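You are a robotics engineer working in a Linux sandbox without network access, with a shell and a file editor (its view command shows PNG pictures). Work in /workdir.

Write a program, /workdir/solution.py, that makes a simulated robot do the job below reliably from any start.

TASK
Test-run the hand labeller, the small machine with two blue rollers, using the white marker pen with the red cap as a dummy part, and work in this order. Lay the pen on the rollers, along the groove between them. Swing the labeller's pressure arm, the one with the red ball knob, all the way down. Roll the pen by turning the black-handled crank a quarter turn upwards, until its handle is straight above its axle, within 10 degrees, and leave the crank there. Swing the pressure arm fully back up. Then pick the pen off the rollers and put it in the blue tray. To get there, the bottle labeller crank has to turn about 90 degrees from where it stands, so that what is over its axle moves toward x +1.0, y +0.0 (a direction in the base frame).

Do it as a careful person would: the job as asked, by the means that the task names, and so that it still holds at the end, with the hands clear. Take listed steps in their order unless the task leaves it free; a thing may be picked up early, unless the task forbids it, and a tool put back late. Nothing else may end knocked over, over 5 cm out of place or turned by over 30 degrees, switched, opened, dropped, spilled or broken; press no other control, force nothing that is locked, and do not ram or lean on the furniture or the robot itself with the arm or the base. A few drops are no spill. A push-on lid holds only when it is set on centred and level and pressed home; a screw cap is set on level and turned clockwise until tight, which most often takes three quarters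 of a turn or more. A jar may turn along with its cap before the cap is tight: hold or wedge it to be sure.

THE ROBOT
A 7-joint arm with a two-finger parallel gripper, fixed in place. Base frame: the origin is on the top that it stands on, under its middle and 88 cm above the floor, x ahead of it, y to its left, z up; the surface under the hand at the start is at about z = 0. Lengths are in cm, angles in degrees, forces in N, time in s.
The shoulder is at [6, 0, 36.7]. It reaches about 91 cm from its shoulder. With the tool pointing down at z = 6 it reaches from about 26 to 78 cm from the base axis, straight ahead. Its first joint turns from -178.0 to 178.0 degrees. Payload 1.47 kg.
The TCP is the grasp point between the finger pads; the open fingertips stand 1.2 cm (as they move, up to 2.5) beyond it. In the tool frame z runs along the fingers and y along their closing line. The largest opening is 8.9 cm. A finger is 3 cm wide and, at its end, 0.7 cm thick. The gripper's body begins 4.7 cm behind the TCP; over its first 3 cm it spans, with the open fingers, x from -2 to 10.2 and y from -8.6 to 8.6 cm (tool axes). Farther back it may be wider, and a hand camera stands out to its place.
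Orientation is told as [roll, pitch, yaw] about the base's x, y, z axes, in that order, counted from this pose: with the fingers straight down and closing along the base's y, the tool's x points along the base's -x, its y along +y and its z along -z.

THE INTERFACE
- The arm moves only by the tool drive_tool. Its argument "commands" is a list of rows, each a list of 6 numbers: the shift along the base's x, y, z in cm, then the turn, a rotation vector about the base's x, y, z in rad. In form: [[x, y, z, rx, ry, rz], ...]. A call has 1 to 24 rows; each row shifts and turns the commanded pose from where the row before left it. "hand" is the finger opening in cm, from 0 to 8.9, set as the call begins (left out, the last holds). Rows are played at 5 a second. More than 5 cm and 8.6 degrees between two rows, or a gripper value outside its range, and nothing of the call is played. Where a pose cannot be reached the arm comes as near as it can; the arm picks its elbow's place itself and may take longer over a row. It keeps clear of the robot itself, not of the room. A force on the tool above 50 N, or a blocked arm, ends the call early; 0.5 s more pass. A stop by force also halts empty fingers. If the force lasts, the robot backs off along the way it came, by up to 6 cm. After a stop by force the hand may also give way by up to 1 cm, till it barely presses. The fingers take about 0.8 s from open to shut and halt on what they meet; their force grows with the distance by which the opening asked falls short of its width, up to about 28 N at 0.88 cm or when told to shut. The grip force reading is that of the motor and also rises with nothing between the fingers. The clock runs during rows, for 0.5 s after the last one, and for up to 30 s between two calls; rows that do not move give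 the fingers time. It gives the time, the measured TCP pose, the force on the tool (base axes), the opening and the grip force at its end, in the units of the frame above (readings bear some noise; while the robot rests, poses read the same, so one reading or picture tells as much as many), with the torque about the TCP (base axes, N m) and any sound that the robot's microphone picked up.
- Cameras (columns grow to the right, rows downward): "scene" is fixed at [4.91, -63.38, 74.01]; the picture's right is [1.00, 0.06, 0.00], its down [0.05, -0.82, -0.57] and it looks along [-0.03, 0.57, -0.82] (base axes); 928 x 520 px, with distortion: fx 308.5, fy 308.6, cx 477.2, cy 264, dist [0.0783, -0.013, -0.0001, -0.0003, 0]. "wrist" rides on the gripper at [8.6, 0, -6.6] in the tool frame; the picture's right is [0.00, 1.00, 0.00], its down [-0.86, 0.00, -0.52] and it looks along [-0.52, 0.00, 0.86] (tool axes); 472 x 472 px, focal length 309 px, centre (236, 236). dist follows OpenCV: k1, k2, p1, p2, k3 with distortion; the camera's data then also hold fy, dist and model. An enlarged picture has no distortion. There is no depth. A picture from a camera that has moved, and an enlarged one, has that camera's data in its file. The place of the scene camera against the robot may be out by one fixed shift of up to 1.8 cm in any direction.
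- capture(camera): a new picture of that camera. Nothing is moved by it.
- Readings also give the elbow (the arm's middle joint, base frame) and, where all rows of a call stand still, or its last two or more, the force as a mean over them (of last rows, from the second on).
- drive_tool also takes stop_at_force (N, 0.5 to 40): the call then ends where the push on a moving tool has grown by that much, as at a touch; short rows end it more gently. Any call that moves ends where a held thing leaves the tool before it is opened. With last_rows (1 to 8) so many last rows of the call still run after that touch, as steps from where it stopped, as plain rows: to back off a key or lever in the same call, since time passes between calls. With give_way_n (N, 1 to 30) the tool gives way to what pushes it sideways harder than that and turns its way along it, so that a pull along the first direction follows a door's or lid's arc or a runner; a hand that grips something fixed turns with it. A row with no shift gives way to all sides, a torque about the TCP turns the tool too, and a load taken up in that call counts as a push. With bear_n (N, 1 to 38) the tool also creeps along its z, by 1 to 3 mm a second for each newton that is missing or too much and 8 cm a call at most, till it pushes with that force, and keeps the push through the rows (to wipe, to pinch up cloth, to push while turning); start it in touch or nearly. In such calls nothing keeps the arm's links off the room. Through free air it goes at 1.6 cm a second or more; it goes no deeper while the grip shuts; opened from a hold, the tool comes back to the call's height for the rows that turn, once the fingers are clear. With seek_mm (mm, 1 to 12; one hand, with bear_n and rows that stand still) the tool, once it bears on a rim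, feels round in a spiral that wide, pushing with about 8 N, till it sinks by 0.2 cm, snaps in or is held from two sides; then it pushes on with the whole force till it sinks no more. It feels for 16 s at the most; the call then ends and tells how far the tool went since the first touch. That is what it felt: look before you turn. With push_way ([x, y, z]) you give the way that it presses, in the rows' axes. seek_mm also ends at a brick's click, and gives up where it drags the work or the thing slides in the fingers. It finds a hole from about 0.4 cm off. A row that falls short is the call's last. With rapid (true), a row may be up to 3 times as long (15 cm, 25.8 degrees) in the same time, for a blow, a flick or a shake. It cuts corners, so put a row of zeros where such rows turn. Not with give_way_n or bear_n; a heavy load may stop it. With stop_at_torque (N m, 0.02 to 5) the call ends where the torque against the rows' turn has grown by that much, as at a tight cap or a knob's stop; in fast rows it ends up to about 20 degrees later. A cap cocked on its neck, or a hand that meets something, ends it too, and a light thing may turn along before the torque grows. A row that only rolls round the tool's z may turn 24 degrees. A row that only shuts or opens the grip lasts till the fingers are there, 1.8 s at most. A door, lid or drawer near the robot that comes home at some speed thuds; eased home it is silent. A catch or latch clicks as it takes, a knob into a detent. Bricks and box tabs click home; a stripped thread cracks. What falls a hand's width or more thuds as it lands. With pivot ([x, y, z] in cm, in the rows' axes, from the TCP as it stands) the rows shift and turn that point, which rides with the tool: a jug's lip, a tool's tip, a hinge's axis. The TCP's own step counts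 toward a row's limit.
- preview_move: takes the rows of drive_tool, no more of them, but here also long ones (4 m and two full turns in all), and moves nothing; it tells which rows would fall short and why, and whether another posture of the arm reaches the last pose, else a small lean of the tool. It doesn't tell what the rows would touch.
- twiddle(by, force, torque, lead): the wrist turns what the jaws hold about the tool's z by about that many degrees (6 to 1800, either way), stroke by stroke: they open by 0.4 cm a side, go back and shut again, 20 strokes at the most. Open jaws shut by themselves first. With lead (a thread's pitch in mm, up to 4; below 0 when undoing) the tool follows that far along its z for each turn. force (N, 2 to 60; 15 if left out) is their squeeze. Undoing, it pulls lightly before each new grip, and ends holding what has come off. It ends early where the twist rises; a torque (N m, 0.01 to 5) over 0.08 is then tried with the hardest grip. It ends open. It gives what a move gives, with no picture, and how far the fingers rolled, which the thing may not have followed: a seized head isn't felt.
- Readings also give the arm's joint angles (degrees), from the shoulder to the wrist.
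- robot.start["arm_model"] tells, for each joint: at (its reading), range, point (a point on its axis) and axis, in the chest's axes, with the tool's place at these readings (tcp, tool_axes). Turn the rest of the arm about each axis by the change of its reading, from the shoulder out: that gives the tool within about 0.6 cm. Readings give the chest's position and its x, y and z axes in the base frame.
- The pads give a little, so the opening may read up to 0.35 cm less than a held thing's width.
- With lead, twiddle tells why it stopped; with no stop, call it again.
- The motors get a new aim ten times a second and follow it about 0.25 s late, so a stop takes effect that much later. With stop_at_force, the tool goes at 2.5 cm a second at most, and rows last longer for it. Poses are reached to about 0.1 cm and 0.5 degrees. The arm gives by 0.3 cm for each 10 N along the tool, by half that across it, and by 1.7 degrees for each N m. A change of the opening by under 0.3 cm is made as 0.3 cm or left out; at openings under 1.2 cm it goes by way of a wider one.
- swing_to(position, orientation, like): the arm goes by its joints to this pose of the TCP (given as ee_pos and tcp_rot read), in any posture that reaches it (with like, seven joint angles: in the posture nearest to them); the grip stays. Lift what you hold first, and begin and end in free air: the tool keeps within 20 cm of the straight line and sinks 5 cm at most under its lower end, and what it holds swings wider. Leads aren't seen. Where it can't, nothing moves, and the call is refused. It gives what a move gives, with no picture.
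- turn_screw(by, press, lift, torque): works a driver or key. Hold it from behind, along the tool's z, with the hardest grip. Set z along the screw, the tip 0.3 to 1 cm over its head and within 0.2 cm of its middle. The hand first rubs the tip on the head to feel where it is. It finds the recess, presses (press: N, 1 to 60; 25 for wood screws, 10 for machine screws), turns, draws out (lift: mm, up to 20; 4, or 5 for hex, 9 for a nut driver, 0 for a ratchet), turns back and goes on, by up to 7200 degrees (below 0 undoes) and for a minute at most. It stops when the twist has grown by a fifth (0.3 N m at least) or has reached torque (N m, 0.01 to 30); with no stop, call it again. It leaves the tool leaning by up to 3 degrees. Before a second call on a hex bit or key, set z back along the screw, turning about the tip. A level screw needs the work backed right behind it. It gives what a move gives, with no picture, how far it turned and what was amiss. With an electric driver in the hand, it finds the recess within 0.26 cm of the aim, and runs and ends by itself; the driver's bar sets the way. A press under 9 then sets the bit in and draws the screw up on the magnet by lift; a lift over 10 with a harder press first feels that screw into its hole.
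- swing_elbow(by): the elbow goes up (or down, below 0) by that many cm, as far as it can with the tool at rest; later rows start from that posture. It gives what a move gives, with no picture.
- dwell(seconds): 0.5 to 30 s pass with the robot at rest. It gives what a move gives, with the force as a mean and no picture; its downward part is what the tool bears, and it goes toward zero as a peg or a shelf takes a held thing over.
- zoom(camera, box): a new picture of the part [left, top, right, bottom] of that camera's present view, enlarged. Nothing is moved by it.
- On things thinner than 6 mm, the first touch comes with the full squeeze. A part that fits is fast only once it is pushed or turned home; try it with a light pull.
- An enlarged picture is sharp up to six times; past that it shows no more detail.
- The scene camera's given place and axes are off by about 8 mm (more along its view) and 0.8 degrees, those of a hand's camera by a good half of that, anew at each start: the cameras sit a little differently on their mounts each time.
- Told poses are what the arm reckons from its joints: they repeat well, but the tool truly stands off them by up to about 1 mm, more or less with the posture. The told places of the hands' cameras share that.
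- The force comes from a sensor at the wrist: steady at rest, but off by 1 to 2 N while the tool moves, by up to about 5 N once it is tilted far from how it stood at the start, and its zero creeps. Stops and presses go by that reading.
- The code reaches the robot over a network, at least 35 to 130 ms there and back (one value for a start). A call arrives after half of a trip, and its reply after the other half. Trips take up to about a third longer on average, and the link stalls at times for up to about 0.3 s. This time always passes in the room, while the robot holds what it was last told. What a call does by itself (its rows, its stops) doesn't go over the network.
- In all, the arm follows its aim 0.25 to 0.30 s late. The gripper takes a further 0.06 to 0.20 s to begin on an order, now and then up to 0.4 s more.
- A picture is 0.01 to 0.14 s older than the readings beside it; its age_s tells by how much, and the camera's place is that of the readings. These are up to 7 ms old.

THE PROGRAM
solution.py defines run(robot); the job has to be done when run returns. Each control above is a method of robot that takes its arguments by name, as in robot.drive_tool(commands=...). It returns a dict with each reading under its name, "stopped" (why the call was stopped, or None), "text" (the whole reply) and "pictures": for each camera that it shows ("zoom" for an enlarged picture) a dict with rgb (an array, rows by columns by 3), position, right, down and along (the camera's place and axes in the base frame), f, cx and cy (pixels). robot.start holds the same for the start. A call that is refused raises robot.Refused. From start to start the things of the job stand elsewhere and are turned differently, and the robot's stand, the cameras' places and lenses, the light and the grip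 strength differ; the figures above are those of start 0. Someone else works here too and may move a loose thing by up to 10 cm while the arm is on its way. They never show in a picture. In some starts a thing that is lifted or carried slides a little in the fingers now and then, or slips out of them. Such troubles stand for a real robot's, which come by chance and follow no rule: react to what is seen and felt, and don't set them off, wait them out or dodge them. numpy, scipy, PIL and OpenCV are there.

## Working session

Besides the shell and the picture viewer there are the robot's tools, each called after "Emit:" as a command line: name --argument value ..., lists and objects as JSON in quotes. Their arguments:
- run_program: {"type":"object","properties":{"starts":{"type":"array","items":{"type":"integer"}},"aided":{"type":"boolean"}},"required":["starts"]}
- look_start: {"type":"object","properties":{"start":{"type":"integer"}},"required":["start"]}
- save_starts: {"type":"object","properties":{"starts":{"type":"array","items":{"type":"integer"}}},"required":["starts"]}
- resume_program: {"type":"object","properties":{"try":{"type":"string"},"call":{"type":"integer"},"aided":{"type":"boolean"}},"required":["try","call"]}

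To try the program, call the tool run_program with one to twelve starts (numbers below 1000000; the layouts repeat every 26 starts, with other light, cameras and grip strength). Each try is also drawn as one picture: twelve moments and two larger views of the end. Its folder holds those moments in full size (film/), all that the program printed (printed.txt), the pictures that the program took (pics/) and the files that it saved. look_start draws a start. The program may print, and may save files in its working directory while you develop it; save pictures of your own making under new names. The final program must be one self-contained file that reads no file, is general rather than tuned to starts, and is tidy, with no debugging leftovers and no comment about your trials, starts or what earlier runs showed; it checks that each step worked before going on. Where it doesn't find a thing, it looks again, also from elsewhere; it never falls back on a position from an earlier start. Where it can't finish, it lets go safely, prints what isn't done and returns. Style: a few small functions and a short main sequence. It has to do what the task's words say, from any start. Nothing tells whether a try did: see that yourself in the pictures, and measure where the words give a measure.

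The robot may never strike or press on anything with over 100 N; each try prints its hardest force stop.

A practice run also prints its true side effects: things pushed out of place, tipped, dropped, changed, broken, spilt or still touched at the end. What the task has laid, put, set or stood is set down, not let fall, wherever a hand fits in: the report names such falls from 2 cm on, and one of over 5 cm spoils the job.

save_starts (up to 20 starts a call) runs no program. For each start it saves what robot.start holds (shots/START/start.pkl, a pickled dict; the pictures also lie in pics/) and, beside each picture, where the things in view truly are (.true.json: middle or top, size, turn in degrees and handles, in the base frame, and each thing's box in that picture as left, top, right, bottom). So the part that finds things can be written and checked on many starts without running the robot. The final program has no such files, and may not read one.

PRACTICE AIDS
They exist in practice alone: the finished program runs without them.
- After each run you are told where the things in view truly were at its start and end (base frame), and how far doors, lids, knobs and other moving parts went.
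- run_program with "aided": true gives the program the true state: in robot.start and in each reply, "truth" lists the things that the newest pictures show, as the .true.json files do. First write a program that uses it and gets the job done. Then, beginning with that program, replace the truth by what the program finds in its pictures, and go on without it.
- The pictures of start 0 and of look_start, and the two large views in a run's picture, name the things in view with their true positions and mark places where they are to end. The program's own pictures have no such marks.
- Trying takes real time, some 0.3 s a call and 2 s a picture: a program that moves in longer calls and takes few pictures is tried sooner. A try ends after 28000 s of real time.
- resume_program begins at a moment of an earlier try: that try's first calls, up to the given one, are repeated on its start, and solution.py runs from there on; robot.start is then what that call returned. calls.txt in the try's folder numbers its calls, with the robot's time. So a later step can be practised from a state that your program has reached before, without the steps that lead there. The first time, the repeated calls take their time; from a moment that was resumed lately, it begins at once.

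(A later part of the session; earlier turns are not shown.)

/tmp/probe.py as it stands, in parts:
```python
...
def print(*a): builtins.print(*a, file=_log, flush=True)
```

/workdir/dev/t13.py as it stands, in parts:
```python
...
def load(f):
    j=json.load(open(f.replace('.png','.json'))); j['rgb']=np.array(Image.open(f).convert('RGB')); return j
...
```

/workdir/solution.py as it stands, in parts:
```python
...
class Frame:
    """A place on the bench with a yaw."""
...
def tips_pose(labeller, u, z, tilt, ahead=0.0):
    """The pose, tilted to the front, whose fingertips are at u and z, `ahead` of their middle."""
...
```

Emit:
run_program --starts '[1063,1065,1066,1067,1068,1074,1082,1085,1090,1100,1108,1116]'

```text
start 1063: the program ran to its end; ended at 206 s after 117 calls; force stops 0; side effects: none; picture: runs/090_start1063/film.png
truly, at the start (base frame, cm): marker pen middle [42.4, -46.3, 0.9], turned -102.0 degrees; bottle labeller rollers top [57.0, -40.0, 6.7], turned -90.0 degrees; bottle labeller pressure arm middle [64.2, -40.0, 20.6], turned to -0.0 degrees (shut 0.0, open 85.0); bottle labeller crank middle [54.0, -43.8, 6.0], turned to 90.0 degrees (shut 0.0, open 360.0); catch tray middle [3.8, -74.2, 2.5], turned 45.0 degrees; bottle cap middle [28.0, -30.0, 9.3], turned -61.0 degrees; bottle cap middle [20.0, -21.0, 9.3], turned 155.0 degrees; pill bottle middle [20.0, -39.0, 4.9], turned -40.0 degrees; pill bottle middle [28.0, -30.0, 4.9], turned -61.0 degrees; pill bottle middle [20.0, -21.0, 4.9], turned 155.0 degrees; vial crimper lever middle [52.8, -17.4, 30.0], turned to -0.0 degrees (shut 0.0, open 70.0); desiccant canister middle [36.0, -25.4, 1.0], turned 16.0 degrees; desiccant canister middle [36.1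, -20.9, 1.0], turned -162.0 degrees; desiccant canister middle [35.8, -16.5, 1.0], turned -107.0 degrees
truly, at the end (base frame, cm): marker pen middle [3.4, -72.7, 1.2], turned 68.0 degrees; bottle labeller rollers top [57.0, -40.0, 6.7], turned -90.0 degrees; bottle labeller pressure arm middle [64.2, -40.0, 20.6], turned to 0.0 degrees (shut 0.0, open 85.0); bottle labeller crank middle [54.9, -43.8, 6.9], turned to 182.0 degrees (shut 0.0, open 360.0); catch tray middle [3.8, -74.2, 2.5], turned 45.0 degrees; record pad middle [22.5, -99.0, 0.5], turned -87.0 degrees; pill bottle middle [20.0, -39.0, 4.9], turned -40.0 degrees; sample tablet middle [35.8, -93.0, 0.8], turned -90.0 degrees; sample tablet middle [38.0, -93.0, 0.8], turned -90.0 degrees; sample dish middle [38.0, -93.0, 0.7], turned -90.0 degrees
truly, parts that move: bottle labeller pressure arm turns from 0 (shut) to 85 (open) degrees: -0 at the start, -0 to 85 on the way, 0 at the end; bottle labeller crank turns from 0 (shut) to 360 (open) degrees: 90 at the start, 90 to 182 on the way, 182 at the end; vial crimper lever turns from 0 (shut) to 70 (open) degrees: -0 at the start, -0 to -0 on the way, -0 at the end; bottle labeller idle roller turns from 0 (shut) to 360 (open) degrees: 0 at the start, -236.9 to 0.6 on the way, -135.9 at the end; syrup filler stroke dial turns from 0 (shut) to 180 (open) degrees: 90 at the start, 90 to 90 on the way, 90 at the end; vial crimper ram slides from 0 (shut) to 45 (open) mm: -0 at the start, -0 to -0 on the way, -0 at the end; syrup filler lever turns from 0 (shut) to 60 (open) degrees: -0 at the start, -0 to -0 on the way, -0 at the end
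Done: lay the pen on the rollers
Done: swing the pressure arm down
Done: turn the crank
Done: swing the pressure arm up
Done: put the pen in the tray

start 1065: the program ran to its end; ended at 195 s after 113 calls; force stops 0; side effects: none; picture: runs/090_start1065/film.png
truly, at the start (base frame, cm): marker pen middle [40.1, -42.7, 0.9], turned 15.0 degrees; bottle labeller rollers top [57.0, -40.0, 6.7], turned -90.0 degrees; bottle labeller pressure arm middle [64.2, -40.0, 20.6], turned to -0.0 degrees (shut 0.0, open 85.0); bottle labeller crank middle [54.0, -43.8, 6.0], turned to 90.0 degrees (shut 0.0, open 360.0); catch tray middle [20.8, -66.6, 2.5], turned -156.0 degrees; vial crimper lever middle [52.8, -17.4, 30.0], turned to -0.0 degrees (shut 0.0, open 70.0); vial crimper ram middle [54.5, -11.0, 16.6], slid to -0.0 (shut 0.0, open 4.5); bottle cap middle [28.0, -30.0, 9.3], turned -61.0 degrees; bottle cap middle [20.0, -21.0, 9.3], turned 155.0 degrees; pill bottle middle [28.0, -30.0, 4.9], turned -61.0 degrees; desiccant canister middle [36.1, -20.9, 1.0], turned -162.0 degrees; desiccant canister middle [35.8, -16.5, 1.0], turned -107.0 degrees; pill bottle middle [20.0, -21.0, 4.9], turned 155.0 degrees; desiccant canister middle [36.0, -25.4, 1.0], turned 16.0 degrees
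truly, at the end (base frame, cm): marker pen middle [20.8, -66.9, 1.3], turned 33.0 degrees; bottle labeller rollers top [57.0, -40.0, 6.7], turned -90.0 degrees; bottle labeller pressure arm middle [64.2, -40.0, 20.6], turned to 0.0 degrees (shut 0.0, open 85.0); bottle labeller crank middle [54.9, -43.8, 6.9], turned to 183.3 degrees (shut 0.0, open 360.0); catch tray middle [20.8, -66.6, 2.5], turned -156.0 degrees; pill bottle middle [20.0, -39.0, 4.9], turned -40.0 degrees; bottle cap middle [28.0, -30.0, 9.3], turned -61.0 degrees; pill bottle middle [28.0, -30.0, 4.9], turned -61.0 degrees
truly, parts that move: bottle labeller pressure arm turns from 0 (shut) to 85 (open) degrees: -0 at the start, -0 to 85 on the way, 0 at the end; bottle labeller crank turns from 0 (shut) to 360 (open) degrees: 90 at the start, 90 to 183.3 on the way, 183.3 at the end; vial crimper lever turns from 0 (shut) to 70 (open) degrees: -0 at the start, -0 to -0 on the way, -0 at the end; vial crimper ram slides from 0 (shut) to 45 (open) mm: -0 at the start, -0 to -0 on the way, -0 at the end; bottle labeller idle roller turns from 0 (shut) to 360 (open) degrees: 0 at the start, -265.6 to 0 on the way, -178.1 at the end; syrup filler stroke dial turns from 0 (shut) to 180 (open) degrees: 90 at the start, 90 to 90 on the way, 90 at the end
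Done: lay the pen on the rollers
Done: swing the pressure arm down
Done: turn the crank
Done: swing the pressure arm up
Done: put the pen in the tray

start 1066: the program ran to its end; ended at 216 s after 122 calls; force stops 0; side effects: none; picture: runs/090_start1066/film.png
truly, at the start (base frame, cm): marker pen middle [40.2, -47.2, 0.9], turned -12.0 degrees; bottle labeller rollers top [57.0, -40.0, 6.7], turned -90.0 degrees; bottle labeller pressure arm middle [64.2, -40.0, 20.6], turned to -0.0 degrees (shut 0.0, open 85.0); bottle labeller crank middle [54.0, -43.8, 6.0], turned to 90.0 degrees (shut 0.0, open 360.0); catch tray middle [6.2, -68.1, 2.5], turned 158.0 degrees; vial crimper lever middle [52.8, -17.4, 30.0], turned to -0.0 degrees (shut 0.0, open 70.0); bottle cap middle [28.0, -30.0, 9.3], turned -61.0 degrees; vial crimper ram middle [54.5, -11.0, 16.6], slid to -0.0 (shut 0.0, open 4.5); bottle cap middle [20.0, -21.0, 9.3], turned 155.0 degrees; pill bottle middle [28.0, -30.0, 4.9], turned -61.0 degrees; desiccant canister middle [36.0, -25.4, 1.0], turned 16.0 degrees; desiccant canister middle [36.1, -20.9, 1.0], turned -162.0 degrees; pill bottle middle [20.0, -21.0, 4.9], turned 155.0 degrees; pill bottle middle [20.0, -39.0, 4.9], turned -40.0 degrees; desiccant canister middle [35.8, -16.5, 1.0], turned -107.0 degrees; bottle labeller idle roller middle [59.1, -40.0, 6.0], turned to 0.0 degrees (shut 0.0, open 360.0)
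truly, at the end (base frame, cm): marker pen middle [5.9, -67.9, 1.4], turned -11.0 degrees; bottle labeller rollers top [57.0, -40.0, 6.7], turned -90.0 degrees; bottle labeller pressure arm middle [64.2, -40.0, 20.6], turned to 0.0 degrees (shut 0.0, open 85.0); bottle labeller crank middle [54.9, -43.8, 6.9], turned to 181.4 degrees (shut 0.0, open 360.0); catch tray middle [6.2, -68.1, 2.5], turned 158.0 degrees; record pad middle [22.5, -99.0, 0.5], turned -87.0 degrees; sample tablet middle [35.8, -93.0, 0.8], turned -90.0 degrees; sample tablet middle [38.0, -93.0, 0.8], turned -90.0 degrees; sample dish middle [38.0, -93.0, 0.7], turned -90.0 degrees
truly, parts that move: bottle labeller pressure arm turns from 0 (shut) to 85 (open) degrees: -0 at the start, -0 to 85 on the way, 0 at the end; bottle labeller crank turns from 0 (shut) to 360 (open) degrees: 90 at the start, 89.9 to 181.4 on the way, 181.4 at the end; vial crimper lever turns from 0 (shut) to 70 (open) degrees: -0 at the start, -0 to -0 on the way, -0 at the end; vial crimper ram slides from 0 (shut) to 45 (open) mm: -0 at the start, -0 to -0 on the way, -0 at the end; bottle labeller idle roller turns from 0 (shut) to 360 (open) degrees: 0 at the start, -263.5 to 0.3 on the way, -175.5 at the end; syrup filler stroke dial turns from 0 (shut) to 180 (open) degrees: 90 at the start, 90 to 90 on the way, 90 at the end; syrup filler lever turns from 0 (shut) to 60 (open) degrees: -0 at the start, -0 to -0 on the way, -0 at the end
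Done: lay the pen on the rollers
Done: swing the pressure arm down
Done: turn the crank
Done: swing the pressure arm up
Done: put the pen in the tray

start 1067: the program ran to its end; ended at 226 s after 127 calls; force stops 0; side effects: none; picture: runs/090_start1067/film.png
truly, at the start (base frame, cm): marker pen middle [34.3, -43.0, 0.9], turned 123.0 degrees; bottle labeller rollers top [57.0, -40.0, 6.7], turned -90.0 degrees; bottle labeller pressure arm middle [64.2, -40.0, 20.6], turned to -0.0 degrees (shut 0.0, open 85.0); bottle labeller crank middle [54.0, -43.8, 6.0], turned to 90.0 degrees (shut 0.0, open 360.0); catch tray middle [17.9, -77.8, 2.5], turned 162.0 degrees; vial crimper lever middle [52.8, -17.4, 30.0], turned to -0.0 degrees (shut 0.0, open 70.0); vial crimper ram middle [54.5, -11.0, 16.6], slid to -0.0 (shut 0.0, open 4.5); bottle cap middle [28.0, -30.0, 9.3], turned -61.0 degrees; bottle cap middle [20.0, -21.0, 9.3], turned 155.0 degrees; desiccant canister middle [36.1, -20.9, 1.0], turned -162.0 degrees; desiccant canister middle [35.8, -16.5, 1.0], turned -107.0 degrees; desiccant canister middle [36.0, -25.4, 1.0], turned 16.0 degrees; pill bottle middle [28.0, -30.0, 4.9], turned -61.0 degrees; pill bottle middle [20.0, -21.0, 4.9], turned 155.0 degrees; uncrimped vial middle [27.3, -4.8, 3.2], turned -159.0 degrees; bottle labeller idle roller middle [59.1, -40.0, 6.0], turned to 0.0 degrees (shut 0.0, open 360.0)
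truly, at the end (base frame, cm): marker pen middle [18.7, -76.0, 1.2], turned 140.0 degrees; bottle labeller rollers top [57.0, -40.0, 6.7], turned -90.0 degrees; bottle labeller pressure arm middle [64.2, -40.0, 20.6], turned to -0.0 degrees (shut 0.0, open 85.0); bottle labeller crank middle [54.9, -43.8, 6.9], turned to 183.3 degrees (shut 0.0, open 360.0); catch tray middle [17.9, -77.8, 2.5], turned 162.0 degrees; record pad middle [22.5, -99.0, 0.5], turned -87.0 degrees; sample tablet middle [35.8, -93.0, 0.8], turned -90.0 degrees; sample tablet middle [38.0, -93.0, 0.8], turned -90.0 degrees; sample dish middle [38.0, -93.0, 0.7], turned -90.0 degrees; sample tablet middle [40.2, -93.0, 0.8], turned -90.0 degrees; thickness gauge data key middle [54.2, -99.0, 15.3], slid to -0.0 (shut 0.0, open 0.3); thickness gauge plunger middle [56.3, -99.0, 24.4], slid to 4.99 (shut 0.0, open 5.0)
truly, parts that move: bottle labeller pressure arm turns from 0 (shut) to 85 (open) degrees: -0 at the start, -0 to 85 on the way, -0 at the end; bottle labeller crank turns from 0 (shut) to 360 (open) degrees: 90 at the start, 90 to 183.3 on the way, 183.3 at the end; vial crimper lever turns from 0 (shut) to 70 (open) degrees: -0 at the start, -0 to -0 on the way, -0 at the end; vial crimper ram slides from 0 (shut) to 45 (open) mm: -0 at the start, -0 to -0 on the way, -0 at the end; bottle labeller idle roller turns from 0 (shut) to 360 (open) degrees: 0 at the start, -209.1 to 0.2 on the way, -106.1 at the end; syrup filler stroke dial turns from 0 (shut) to 180 (open) degrees: 90 at the start, 90 to 90 on the way, 90 at the end; syrup filler lever turns from 0 (shut) to 60 (open) degrees: -0 at the start, -0 to -0 on the way, -0 at the end; thickness gauge plunger slides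 from 0 (shut) to 50 (open) mm: 49.9 at the start, 49.9 to 49.9 on the way, 49.9 at the end
Done: lay the pen on the rollers
Done: swing the pressure arm down
Done: turn the crank
Done: swing the pressure arm up
The pen has slipped; fetching it again.
Done: put the pen in the tray

start 1068: the program ran to its end; ended at 243 s after 137 calls; force stops 0; side effects: none; picture: runs/090_start1068/film.png
truly, at the start (base frame, cm): marker pen middle [46.1, 43.9, 0.9], turned -25.0 degrees; bottle labeller rollers top [40.0, 57.0, 6.7], turned 0.0 degrees; bottle labeller pressure arm middle [40.0, 64.2, 20.6], turned to -0.0 degrees (shut 0.0, open 85.0); bottle labeller crank middle [43.8, 54.0, 6.0], turned to 90.0 degrees (shut 0.0, open 360.0); catch tray middle [85.0, -3.4, 2.5], turned -22.0 degrees; vial crimper lever middle [17.4, 52.8, 30.0], turned to -0.0 degrees (shut 0.0, open 70.0); vial crimper ram middle [11.0, 54.5, 16.6], slid to -0.0 (shut 0.0, open 4.5); uncrimped vial middle [4.8, 27.3, 3.2], turned -69.0 degrees; uncrimped vial middle [-0.9, 27.3, 3.2], turned -138.0 degrees; bottle cap middle [21.0, 20.0, 9.3], turned -115.0 degrees; serum vial middle [-9.5, 49.0, 3.2], turned 114.0 degrees
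truly, at the end (base frame, cm): marker pen middle [83.9, -2.7, 1.2], turned 135.0 degrees; bottle labeller rollers top [40.0, 57.0, 6.7], turned 0.0 degrees; bottle labeller pressure arm middle [40.0, 64.2, 20.6], turned to 0.0 degrees (shut 0.0, open 85.0); bottle labeller crank middle [43.8, 54.9, 6.9], turned to 179.3 degrees (shut 0.0, open 360.0); catch tray middle [85.0, -3.4, 2.5], turned -22.0 degrees; record pad middle [99.0, 22.5, 0.5], turned 3.0 degrees
truly, parts that move: bottle labeller pressure arm turns from 0 (shut) to 85 (open) degrees: -0 at the start, -0 to 85 on the way, 0 at the end; bottle labeller crank turns from 0 (shut) to 360 (open) degrees: 90 at the start, 90 to 179.3 on the way, 179.3 at the end; vial crimper lever turns from 0 (shut) to 70 (open) degrees: -0 at the start, -0 to -0 on the way, -0 at the end; vial crimper ram slides from 0 (shut) to 45 (open) mm: -0 at the start, -0 to -0 on the way, -0 at the end; bottle labeller idle roller turns from 0 (shut) to 360 (open) degrees: 0 at the start, -201.8 to 0 on the way, -123.5 at the end; syrup filler stroke dial turns from 0 (shut) to 180 (open) degrees: 90 at the start, 90 to 90 on the way, 90 at the end; syrup filler lever turns from 0 (shut) to 60 (open) degrees: -0 at the start, -0 to -0 on the way, -0 at the end
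Done: lay the pen on the rollers
Done: swing the pressure arm down
Done: turn the crank
Done: swing the pressure arm up
The pen has slipped; fetching it again.
Done: put the pen in the tray

start 1074: the program ran to its end; ended at 200 s after 114 calls; force stops 0; side effects: none; picture: runs/090_start1074/film.png
truly, at the start (base frame, cm): marker pen middle [62.4, 14.0, 0.9], turned -48.0 degrees; bottle labeller rollers top [82.7, 2.1, 6.7], turned -135.0 degrees; bottle labeller pressure arm middle [87.8, -3.0, 20.6], turned to -0.0 degrees (shut 0.0, open 85.0); bottle labeller crank middle [77.9, 1.6, 6.0], turned to 90.0 degrees (shut 0.0, open 360.0); catch tray middle [32.0, 16.1, 2.5], turned -68.0 degrees
truly, at the end (base frame, cm): marker pen middle [31.9, 15.8, 1.2], turned 102.0 degrees; bottle labeller rollers top [82.7, 2.1, 6.7], turned -135.0 degrees; bottle labeller pressure arm middle [87.8, -3.0, 20.6], turned to 0.0 degrees (shut 0.0, open 85.0); bottle labeller crank middle [78.6, 1.0, 6.9], turned to 179.2 degrees (shut 0.0, open 360.0); catch tray middle [32.0, 16.1, 2.5], turned -68.0 degrees; pill bottle middle [57.3, 29.0, 4.9], turned -85.0 degrees; record pad middle [16.6, -15.2, 0.5], turned -132.0 degrees; sample tablet middle [30.3, -20.4, 0.8], turned -135.0 degrees; bottle cap middle [69.3, 29.7, 9.3], turned -106.0 degrees; sample tablet middle [31.8, -21.9, 0.8], turned -135.0 degrees; sample dish middle [31.8, -21.9, 0.7], turned -135.0 degrees; pill bottle middle [69.3, 29.7, 4.9], turned -106.0 degrees; sample tablet middle [33.4, -23.5, 0.8], turned -135.0 degrees
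truly, parts that move: bottle labeller pressure arm turns from 0 (shut) to 85 (open) degrees: -0 at the start, -0 to 85 on the way, 0 at the end; bottle labeller crank turns from 0 (shut) to 360 (open) degrees: 90 at the start, 90 to 179.2 on the way, 179.2 at the end; vial crimper lever turns from 0 (shut) to 70 (open) degrees: -0 at the start, -0 to -0 on the way, -0 at the end; syrup filler lever turns from 0 (shut) to 60 (open) degrees: -0 at the start, -0 to -0 on the way, -0 at the end; bottle labeller idle roller turns from 0 (shut) to 360 (open) degrees: 0 at the start, -206.9 to 1.5 on the way, -107.4 at the end; vial crimper ram slides from 0 (shut) to 45 (open) mm: -0 at the start, -0 to -0 on the way, -0 at the end; syrup filler stroke dial turns from 0 (shut) to 180 (open) degrees: 90 at the start, 90 to 90 on the way, 90 at the end
Done: lay the pen on the rollers
Done: swing the pressure arm down
Done: turn the crank
Done: swing the pressure arm up
Done: put the pen in the tray

start 1082: the program ran to its end; ended at 199 s after 113 calls; force stops 0; side effects: none; picture: runs/090_start1082/film.png
truly, at the start (base frame, cm): marker pen middle [63.4, 15.4, 0.9], turned 27.0 degrees; bottle labeller rollers top [82.7, 2.1, 6.7], turned -135.0 degrees; bottle labeller pressure arm middle [87.8, -3.0, 20.6], turned to -0.0 degrees (shut 0.0, open 85.0); bottle labeller crank middle [77.9, 1.6, 6.0], turned to 90.0 degrees (shut 0.0, open 360.0); catch tray middle [28.4, 12.9, 2.5], turned 166.0 degrees; syrup filler lever middle [60.1, -35.9, 26.6], turned to -0.0 degrees (shut 0.0, open 60.0); thickness gauge plunger middle [40.5, -39.1, 24.4], slid to 4.99 (shut 0.0, open 5.0); thickness gauge data key middle [39.1, -37.6, 15.3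], slid to -0.0 (shut 0.0, open 0.3); sample tablet middle [30.3, -20.4, 0.8], turned -135.0 degrees; sample tablet middle [31.8, -21.9, 0.8], turned -135.0 degrees; sample tablet middle [33.4, -23.5, 0.8], turned -135.0 degrees; sample dish middle [31.8, -21.9, 0.7], turned -135.0 degrees
truly, at the end (base frame, cm): marker pen middle [28.6, 13.0, 1.2], turned 161.0 degrees; bottle labeller rollers top [82.7, 2.1, 6.7], turned -135.0 degrees; bottle labeller pressure arm middle [87.8, -3.0, 20.6], turned to 0.0 degrees (shut 0.0, open 85.0); bottle labeller crank middle [78.6, 1.0, 6.9], turned to 178.8 degrees (shut 0.0, open 360.0); catch tray middle [28.4, 12.9, 2.5], turned 166.0 degrees; record pad middle [16.6, -15.2, 0.5], turned -132.0 degrees; pill bottle middle [57.3, 29.0, 4.9], turned -85.0 degrees; sample tablet middle [30.3, -20.4, 0.8], turned -135.0 degrees; sample tablet middle [31.8, -21.9, 0.8], turned -135.0 degrees; sample dish middle [31.8, -21.9, 0.7], turned -135.0 degrees; sample tablet middle [33.4, -23.5, 0.8], turned -135.0 degrees
truly, parts that move: bottle labeller pressure arm turns from 0 (shut) to 85 (open) degrees: -0 at the start, -0 to 85 on the way, 0 at the end; bottle labeller crank turns from 0 (shut) to 360 (open) degrees: 90 at the start, 90 to 178.8 on the way, 178.8 at the end; syrup filler lever turns from 0 (shut) to 60 (open) degrees: -0 at the start, -0 to -0 on the way, -0 at the end; thickness gauge plunger slides from 0 (shut) to 50 (open) mm: 49.9 at the start, 49.9 to 49.9 on the way, 49.9 at the end; thickness gauge data key slides from 0 (shut) to 3 (open) mm: -0 at the start, -0 to -0 on the way, -0 at the end; vial crimper lever turns from 0 (shut) to 70 (open) degrees: -0 at the start, -0 to -0 on the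 way, -0 at the end; bottle labeller idle roller turns from 0 (shut) to 360 (open) degrees: 0 at the start, -233.8 to 0 on the way, -131.9 at the end; vial crimper ram slides from 0 (shut) to 45 (open) mm: -0 at the start, -0 to -0 on the way, -0 at the end
Done: lay the pen on the rollers
Done: swing the pressure arm down
Done: turn the crank
Done: swing the pressure arm up
Done: put the pen in the tray

start 1085: the program ran to its end; ended at 191 s after 113 calls; force stops 0; side effects: none; picture: runs/090_start1085/film.png
truly, at the start (base frame, cm): marker pen middle [55.8, -4.1, 0.9], turned 111.0 degrees; bottle labeller rollers top [68.6, 12.0, 6.7], turned -45.0 degrees; bottle labeller pressure arm middle [73.7, 17.1, 20.6], turned to -0.0 degrees (shut 0.0, open 85.0); bottle labeller crank middle [69.1, 7.3, 6.0], turned to 90.0 degrees (shut 0.0, open 360.0); catch tray middle [45.5, -48.4, 2.5], turned -104.0 degrees; bottle cap middle [41.0, -1.4, 9.3], turned -16.0 degrees; bottle cap middle [29.0, -0.7, 9.3], turned -160.0 degrees; vial crimper lever middle [49.6, 25.0, 30.0], turned to -0.0 degrees (shut 0.0, open 70.0); pill bottle middle [41.7, -13.4, 4.9], turned 5.0 degrees; pill bottle middle [41.0, -1.4, 4.9], turned -16.0 degrees; pill bottle middle [29.0, -0.7, 4.9], turned -160.0 degrees
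truly, at the end (base frame, cm): marker pen middle [45.3, -48.4, 1.2], turned 80.0 degrees; bottle labeller crank middle [69.8, 7.9, 6.9], turned to 181.8 degrees (shut 0.0, open 360.0); catch tray middle [45.5, -48.4, 2.5], turned -104.0 degrees; pill bottle middle [41.7, -13.4, 4.9], turned 5.0 degrees
truly, parts that move: bottle labeller pressure arm turns from 0 (shut) to 85 (open) degrees: -0 at the start, -0 to 85 on the way, 0 at the end; bottle labeller crank turns from 0 (shut) to 360 (open) degrees: 90 at the start, 90 to 181.8 on the way, 181.8 at the end; vial crimper lever turns from 0 (shut) to 70 (open) degrees: -0 at the start, -0 to -0 on the way, -0 at the end; vial crimper ram slides from 0 (shut) to 45 (open) mm: -0 at the start, -0 to -0 on the way, -0 at the end; bottle labeller idle roller turns from 0 (shut) to 360 (open) degrees: 0 at the start, -174.4 to 0 on the way, -91.9 at the end; syrup filler stroke dial turns from 0 (shut) to 180 (open) degrees: 90 at the start, 90 to 90 on the way, 90 at the end; syrup filler lever turns from 0 (shut) to 60 (open) degrees: -0 at the start, -0 to -0 on the way, -0 at the end
Done: lay the pen on the rollers
Done: swing the pressure arm down
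Done: turn the crank
Done: swing the pressure arm up
Done: put the pen in the tray

start 1090: the program ran to its end; ended at 211 s after 122 calls; force stops 0; side effects: none; picture: runs/090_start1090/film.png
truly, at the start (base frame, cm): marker pen middle [40.1, 56.5, 0.9], turned -172.0 degrees; bottle labeller rollers top [57.0, 60.0, 6.7], turned -90.0 degrees; bottle labeller pressure arm middle [64.2, 60.0, 20.6], turned to -0.0 degrees (shut 0.0, open 85.0); bottle labeller crank middle [54.0, 56.2, 6.0], turned to 90.0 degrees (shut 0.0, open 360.0); catch tray middle [4.7, 34.7, 2.5], turned 47.0 degrees; syrup filler lever middle [67.9, 17.1, 26.6], turned to -0.0 degrees (shut 0.0, open 60.0); thickness gauge plunger middle [56.3, 1.0, 24.4], slid to 4.99 (shut 0.0, open 5.0); syrup filler stroke dial middle [70.5, 33.1, 9.0], turned to 90.0 degrees (shut 0.0, open 180.0); thickness gauge data key middle [54.2, 1.0, 15.3], slid to -0.0 (shut 0.0, open 0.3); bottle labeller idle roller middle [59.1, 60.0, 6.0], turned to 0.0 degrees (shut 0.0, open 360.0)
truly, at the end (base frame, cm): marker pen middle [4.6, 34.6, 1.3], turned -128.0 degrees; bottle labeller rollers top [57.0, 60.0, 6.7], turned -90.0 degrees; bottle labeller pressure arm middle [64.2, 60.0, 20.6], turned to 0.0 degrees (shut 0.0, open 85.0); bottle labeller crank middle [54.9, 56.2, 6.9], turned to 179.2 degrees (shut 0.0, open 360.0); catch tray middle [4.7, 34.7, 2.5], turned 47.0 degrees; pill bottle middle [20.0, 61.0, 4.9], turned -40.0 degrees; record pad middle [22.5, 1.0, 0.5], turned -87.0 degrees; bottle cap middle [28.0, 70.0, 9.3], turned -61.0 degrees
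truly, parts that move: bottle labeller pressure arm turns from 0 (shut) to 85 (open) degrees: -0 at the start, -0 to 85 on the way, 0 at the end; bottle labeller crank turns from 0 (shut) to 360 (open) degrees: 90 at the start, 90 to 179.3 on the way, 179.2 at the end; syrup filler lever turns from 0 (shut) to 60 (open) degrees: -0 at the start, -0 to -0 on the way, -0 at the end; thickness gauge plunger slides from 0 (shut) to 50 (open) mm: 49.9 at the start, 49.9 to 49.9 on the way, 49.9 at the end; syrup filler stroke dial turns from 0 (shut) to 180 (open) degrees: 90 at the start, 90 to 90 on the way, 90 at the end; thickness gauge data key slides from 0 (shut) to 3 (open) mm: -0 at the start, -0 to -0 on the way, -0 at the end; bottle labeller idle roller turns from 0 (shut) to 360 (open) degrees: 0 at the start, -175.2 to 6.7 on the way, -90.9 at the end; vial crimper lever turns from 0 (shut) to 70 (open) degrees: -0 at the start, -0 to -0 on the way, -0 at the end
Done: lay the pen on the rollers
Done: swing the pressure arm down
Done: turn the crank
Done: swing the pressure arm up
Done: put the pen in the tray

start 1100: the program ran to its end; ended at 235 s after 135 calls; force stops 0; side effects: none; picture: runs/090_start1100/film.png
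truly, at the start (base frame, cm): marker pen middle [62.4, 14.0, 0.9], turned -48.0 degrees; bottle labeller rollers top [82.7, 2.1, 6.7], turned -135.0 degrees; bottle labeller pressure arm middle [87.8, -3.0, 20.6], turned to -0.0 degrees (shut 0.0, open 85.0); bottle labeller crank middle [77.9, 1.6, 6.0], turned to 90.0 degrees (shut 0.0, open 360.0); catch tray middle [32.0, 16.1, 2.5], turned -68.0 degrees; thickness gauge plunger middle [40.5, -39.1, 24.4], slid to 4.99 (shut 0.0, open 5.0)
truly, at the end (base frame, cm): marker pen middle [31.8, 15.9, 1.2], turned 103.0 degrees; bottle labeller rollers top [82.7, 2.1, 6.7], turned -135.0 degrees; bottle labeller pressure arm middle [87.8, -3.0, 20.6], turned to 0.0 degrees (shut 0.0, open 85.0); bottle labeller crank middle [78.6, 1.0, 6.9], turned to 179.6 degrees (shut 0.0, open 360.0); catch tray middle [32.0, 16.1, 2.5], turned -68.0 degrees; pill bottle middle [57.3, 29.0, 4.9], turned -85.0 degrees; record pad middle [16.6, -15.2, 0.5], turned -132.0 degrees; bottle cap middle [69.3, 29.7, 9.3], turned -106.0 degrees; sample dish middle [31.8, -21.9, 0.7], turned -135.0 degrees; pill bottle middle [69.3, 29.7, 4.9], turned -106.0 degrees
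truly, parts that move: bottle labeller pressure arm turns from 0 (shut) to 85 (open) degrees: -0 at the start, -0 to 85 on the way, 0 at the end; bottle labeller crank turns from 0 (shut) to 360 (open) degrees: 90 at the start, 90 to 179.8 on the way, 179.6 at the end; thickness gauge plunger slides from 0 (shut) to 50 (open) mm: 49.9 at the start, 49.9 to 49.9 on the way, 49.9 at the end; vial crimper lever turns from 0 (shut) to 70 (open) degrees: -0 at the start, -0 to -0 on the way, -0 at the end; syrup filler lever turns from 0 (shut) to 60 (open) degrees: -0 at the start, -0 to -0 on the way, -0 at the end; bottle labeller idle roller turns from 0 (shut) to 360 (open) degrees: 0 at the start, -228.4 to 0 on the way, -132.3 at the end; vial crimper ram slides from 0 (shut) to 45 (open) mm: -0 at the start, -0 to -0 on the way, -0 at the end; syrup filler stroke dial turns from 0 (shut) to 180 (open) degrees: 90 at the start, 90 to 90 on the way, 90 at the end
Done: lay the pen on the rollers
Done: swing the pressure arm down
Done: turn the crank
Done: swing the pressure arm up
Done: put the pen in the tray

start 1108: the program ran to its end; ended at 198 s after 114 calls; force stops 0; side effects: none; picture: runs/090_start1108/film.png
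truly, at the start (base frame, cm): marker pen middle [63.4, 15.4, 0.9], turned 27.0 degrees; bottle labeller rollers top [82.7, 2.1, 6.7], turned -135.0 degrees; bottle labeller pressure arm middle [87.8, -3.0, 20.6], turned to -0.0 degrees (shut 0.0, open 85.0); bottle labeller crank middle [77.9, 1.6, 6.0], turned to 90.0 degrees (shut 0.0, open 360.0); catch tray middle [28.4, 12.9, 2.5], turned 166.0 degrees; thickness gauge plunger middle [40.5, -39.1, 24.4], slid to 4.99 (shut 0.0, open 5.0); thickness gauge data key middle [39.1, -37.6, 15.3], slid to -0.0 (shut 0.0, open 0.3); syrup filler lever middle [60.1, -35.9, 26.6], turned to -0.0 degrees (shut 0.0, open 60.0); sample tablet middle [33.4, -23.5, 0.8], turned -135.0 degrees; sample tablet middle [31.8, -21.9, 0.8], turned -135.0 degrees; sample dish middle [31.8, -21.9, 0.7], turned -135.0 degrees; sample tablet middle [30.3, -20.4, 0.8], turned -135.0 degrees
truly, at the end (base frame, cm): marker pen middle [29.3, 13.2, 1.3], turned 159.0 degrees; bottle labeller rollers top [82.7, 2.1, 6.7], turned -135.0 degrees; bottle labeller pressure arm middle [87.8, -3.0, 20.6], turned to 0.0 degrees (shut 0.0, open 85.0); bottle labeller crank middle [78.6, 1.0, 6.9], turned to 178.7 degrees (shut 0.0, open 360.0); catch tray middle [28.4, 12.9, 2.5], turned 166.0 degrees; pill bottle middle [57.3, 29.0, 4.9], turned -85.0 degrees; record pad middle [16.6, -15.2, 0.5], turned -132.0 degrees; sample tablet middle [30.3, -20.4, 0.8], turned -135.0 degrees; sample tablet middle [31.8, -21.9, 0.8], turned -135.0 degrees; sample dish middle [31.8, -21.9, 0.7], turned -135.0 degrees; sample tablet middle [33.4, -23.5, 0.8], turned -135.0 degrees; bottle cap middle [69.3, 29.7, 9.3], turned -106.0 degrees
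truly, parts that move: bottle labeller pressure arm turns from 0 (shut) to 85 (open) degrees: -0 at the start, -0 to 85 on the way, 0 at the end; bottle labeller crank turns from 0 (shut) to 360 (open) degrees: 90 at the start, 89.8 to 178.7 on the way, 178.7 at the end; thickness gauge plunger slides from 0 (shut) to 50 (open) mm: 49.9 at the start, 49.9 to 49.9 on the way, 49.9 at the end; thickness gauge data key slides from 0 (shut) to 3 (open) mm: -0 at the start, -0 to -0 on the way, -0 at the end; syrup filler lever turns from 0 (shut) to 60 (open) degrees: -0 at the start, -0 to -0 on the way, -0 at the end; vial crimper lever turns from 0 (shut) to 70 (open) degrees: -0 at the start, -0 to -0 on the way, -0 at the end; bottle labeller idle roller turns from 0 (shut) to 360 (open) degrees: 0 at the start, -266.6 to 0 on the way, -160.2 at the end; vial crimper ram slides from 0 (shut) to 45 (open) mm: -0 at the start, -0 to -0 on the way, -0 at the end
Done: lay the pen on the rollers
Done: swing the pressure arm down
Done: turn the crank
Done: swing the pressure arm up
Done: put the pen in the tray

start 1116: the program ran to its end; ended at 204 s after 114 calls; force stops 0; side effects: none; picture: runs/090_start1116/film.png
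truly, at the start (base frame, cm): marker pen middle [40.1, 56.5, 0.9], turned -172.0 degrees; bottle labeller rollers top [57.0, 60.0, 6.7], turned -90.0 degrees; bottle labeller pressure arm middle [64.2, 60.0, 20.6], turned to -0.0 degrees (shut 0.0, open 85.0); bottle labeller crank middle [54.0, 56.2, 6.0], turned to 90.0 degrees (shut 0.0, open 360.0); catch tray middle [4.7, 34.7, 2.5], turned 47.0 degrees; syrup filler lever middle [67.9, 17.1, 26.6], turned to -0.0 degrees (shut 0.0, open 60.0); thickness gauge plunger middle [56.3, 1.0, 24.4], slid to 4.99 (shut 0.0, open 5.0)
truly, at the end (base frame, cm): marker pen middle [4.4, 33.6, 1.4], turned -137.0 degrees; bottle labeller rollers top [57.0, 60.0, 6.7], turned -90.0 degrees; bottle labeller pressure arm middle [64.2, 60.0, 20.6], turned to 0.0 degrees (shut 0.0, open 85.0); bottle labeller crank middle [54.9, 56.2, 6.9], turned to 180.7 degrees (shut 0.0, open 360.0); catch tray middle [4.7, 34.7, 2.5], turned 47.0 degrees; pill bottle middle [20.0, 61.0, 4.9], turned -40.0 degrees; record pad middle [22.5, 1.0, 0.5], turned -87.0 degrees
truly, parts that move: bottle labeller pressure arm turns from 0 (shut) to 85 (open) degrees: -0 at the start, -0 to 85 on the way, 0 at the end; bottle labeller crank turns from 0 (shut) to 360 (open) degrees: 90 at the start, 90 to 180.7 on the way, 180.7 at the end; syrup filler lever turns from 0 (shut) to 60 (open) degrees: -0 at the start, -0 to -0 on the way, -0 at the end; thickness gauge plunger slides from 0 (shut) to 50 (open) mm: 49.9 at the start, 49.9 to 49.9 on the way, 49.9 at the end; vial crimper lever turns from 0 (shut) to 70 (open) degrees: -0 at the start, -0 to -0 on the way, -0 at the end; bottle labeller idle roller turns from 0 (shut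) to 360 (open) degrees: 0 at the start, -237.1 to 0.2 on the way, -122.9 at the end; vial crimper ram slides from 0 (shut) to 45 (open) mm: -0 at the start, -0 to -0 on the way, -0 at the end; syrup filler stroke dial turns from 0 (shut) to 180 (open) degrees: 90 at the start, 90 to 90 on the way, 90 at the end
Done: lay the pen on the rollers
Done: swing the pressure arm down
Done: turn the crank
Done: swing the pressure arm up
Done: put the pen in the tray
```

View /workdir/runs/089_start1054/film.png

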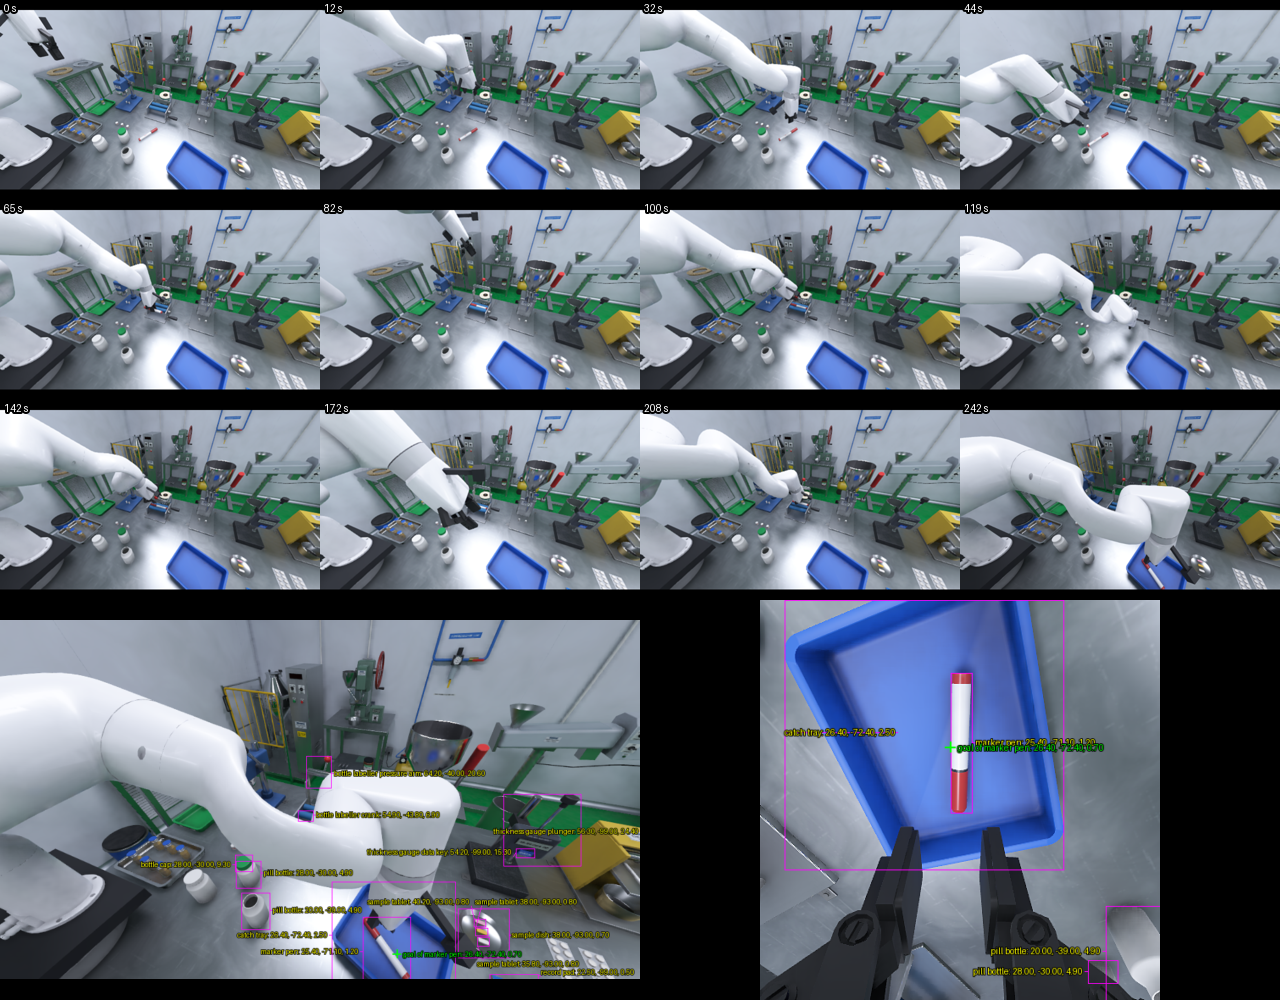

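View /workdir/runs/089_start1060/film.png

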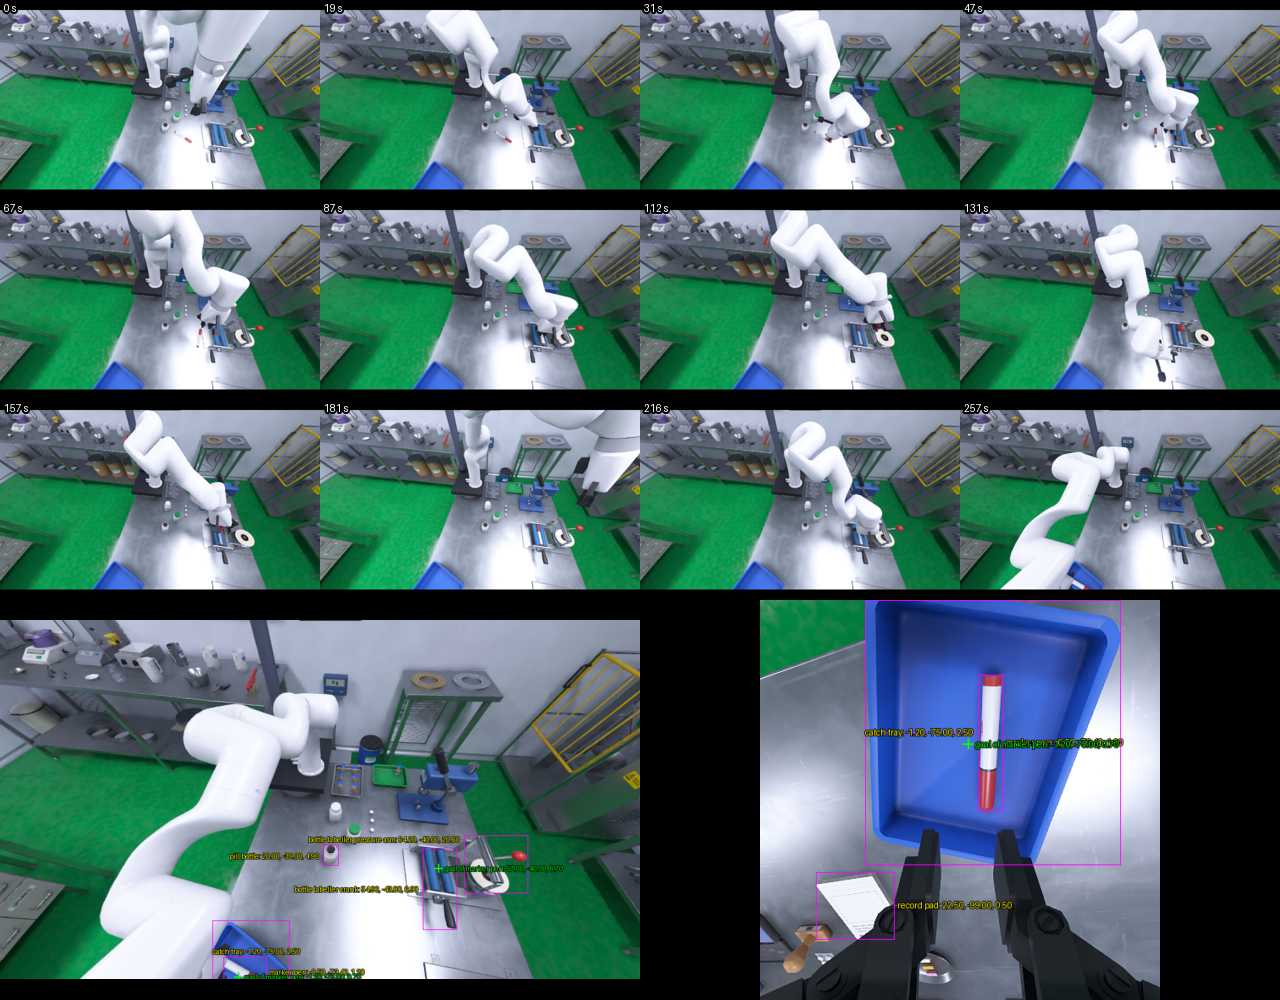

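```bash
cd /workdir && cmp solution.py runs/089_start1043/solution.py && cmp solution.py runs/090_start1116/solution.py && echo "same file as in runs 089/090"
echo "DBG: $(grep -c DBG solution.py), long lines: $(awk 'length>120' solution.py | wc -l)"; grep -n "^\s*#\|  # " solution.py | grep -v -- "-----" | cut -c1-140
grep -c "slipped" runs/089_*/printed.txt runs/090_*/printed.txt | grep -v ":0"; grep -l "Stopped" runs/089_*/printed.txt runs/090_*/printed.txt
python - <<'E'
import glob, json, numpy as np
from PIL import Image, ImageDraw
import solution as S
stand={2:(40,57,90),8:(82.7,2.1,-45),16:(82.7,2.1,-45),24:(57,60,0),19:(68.6,12,45)}
dirs=sorted(glob.glob('runs/089_*')+glob.glob('runs/090_*'))
im=Image.new('RGB',(236*6,236*4))
for i,d in enumerate(dirs):
    s=int(d.split('start')[1]); F=S.Frame(*stand.get(s%26,(57,-40,0)))
    p,a=S.tips_pose(F,2.1,9.7,22); cam=p+a@S.CAMERA
    hit=[f for f in sorted(glob.glob(d+'/pics/*_wrist.json')) if np.linalg.norm(np.array(json.load(open(f))['position'])-cam)<1.5]
    if not hit: print(s,'no picture'); continue
    t=Image.open(hit[0][:-5]+'.png').resize((236,236)); ImageDraw.Draw(t).text((4,4),str(s),fill='yellow')
    im.paste(t,(236*(i%6),236*(i//6)))
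im.save('dev/m/f090.png')
E
```

```text
same file as in runs 089/090
DBG: 0, long lines: 0
24:# Joint angles for a tool that faces outward. With the elbow out, the motors have more strength left for lifting.
38:# Solid parts as boxes, each from its lowest to its highest corner, in their own frames.
53:# A held pen hides an upright strip of the wrist picture, at most this wide.
963:        # Near the top, the push drives the knob deeper between the pads, so take it nearer their tips.
runs/089_start1051/printed.txt:1
runs/089_start1052/printed.txt:1
runs/089_start1060/printed.txt:2
runs/090_start1067/printed.txt:1
runs/090_start1068/printed.txt:1
```

View /workdir/dev/m/f090.png

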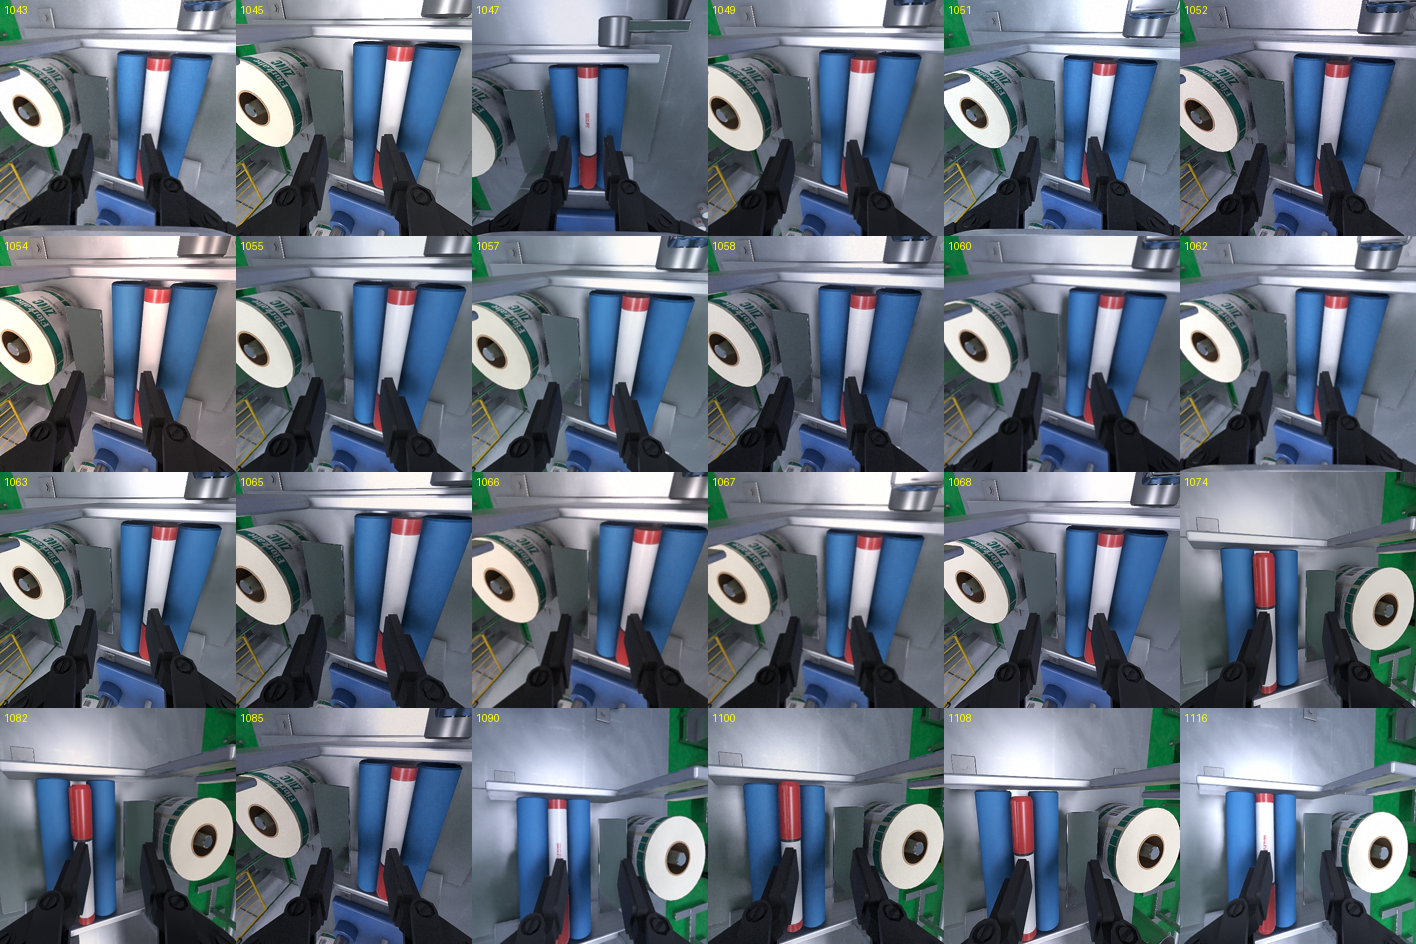

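```bash
cd /workdir && python - <<'E'
import glob, json, numpy as np
from PIL import Image, ImageDraw
import solution as S
F=S.Frame(57,-40,0); p,a=S.tips_pose(F,2.1,9.7,22); cam=p+a@S.CAMERA
hit=[f for f in sorted(glob.glob('runs/089_start1047/pics/*_wrist.json')) if np.linalg.norm(np.array(json.load(open(f))['position'])-cam)<1.5]
print(hit)
im=Image.new('RGB',(236*len(hit),236))
for i,f in enumerate(hit):
    t=Image.open(f[:-5]+'.png').resize((236,236)); ImageDraw.Draw(t).text((4,4),f.split('/')[-1],fill='yellow'); im.paste(t,(236*i,0))
im.save('dev/m/f1047.png')
E
cmp solution.py dev/v_089.py && echo unchanged
```

```text
['runs/089_start1047/pics/042_wrist.json', 'runs/089_start1047/pics/120_wrist.json', 'runs/089_start1047/pics/126_wrist.json']
unchanged
```

View /workdir/dev/m/f1047.png

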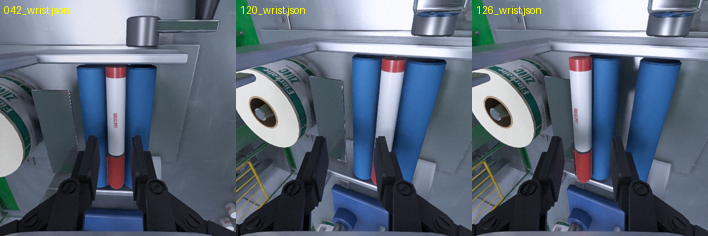

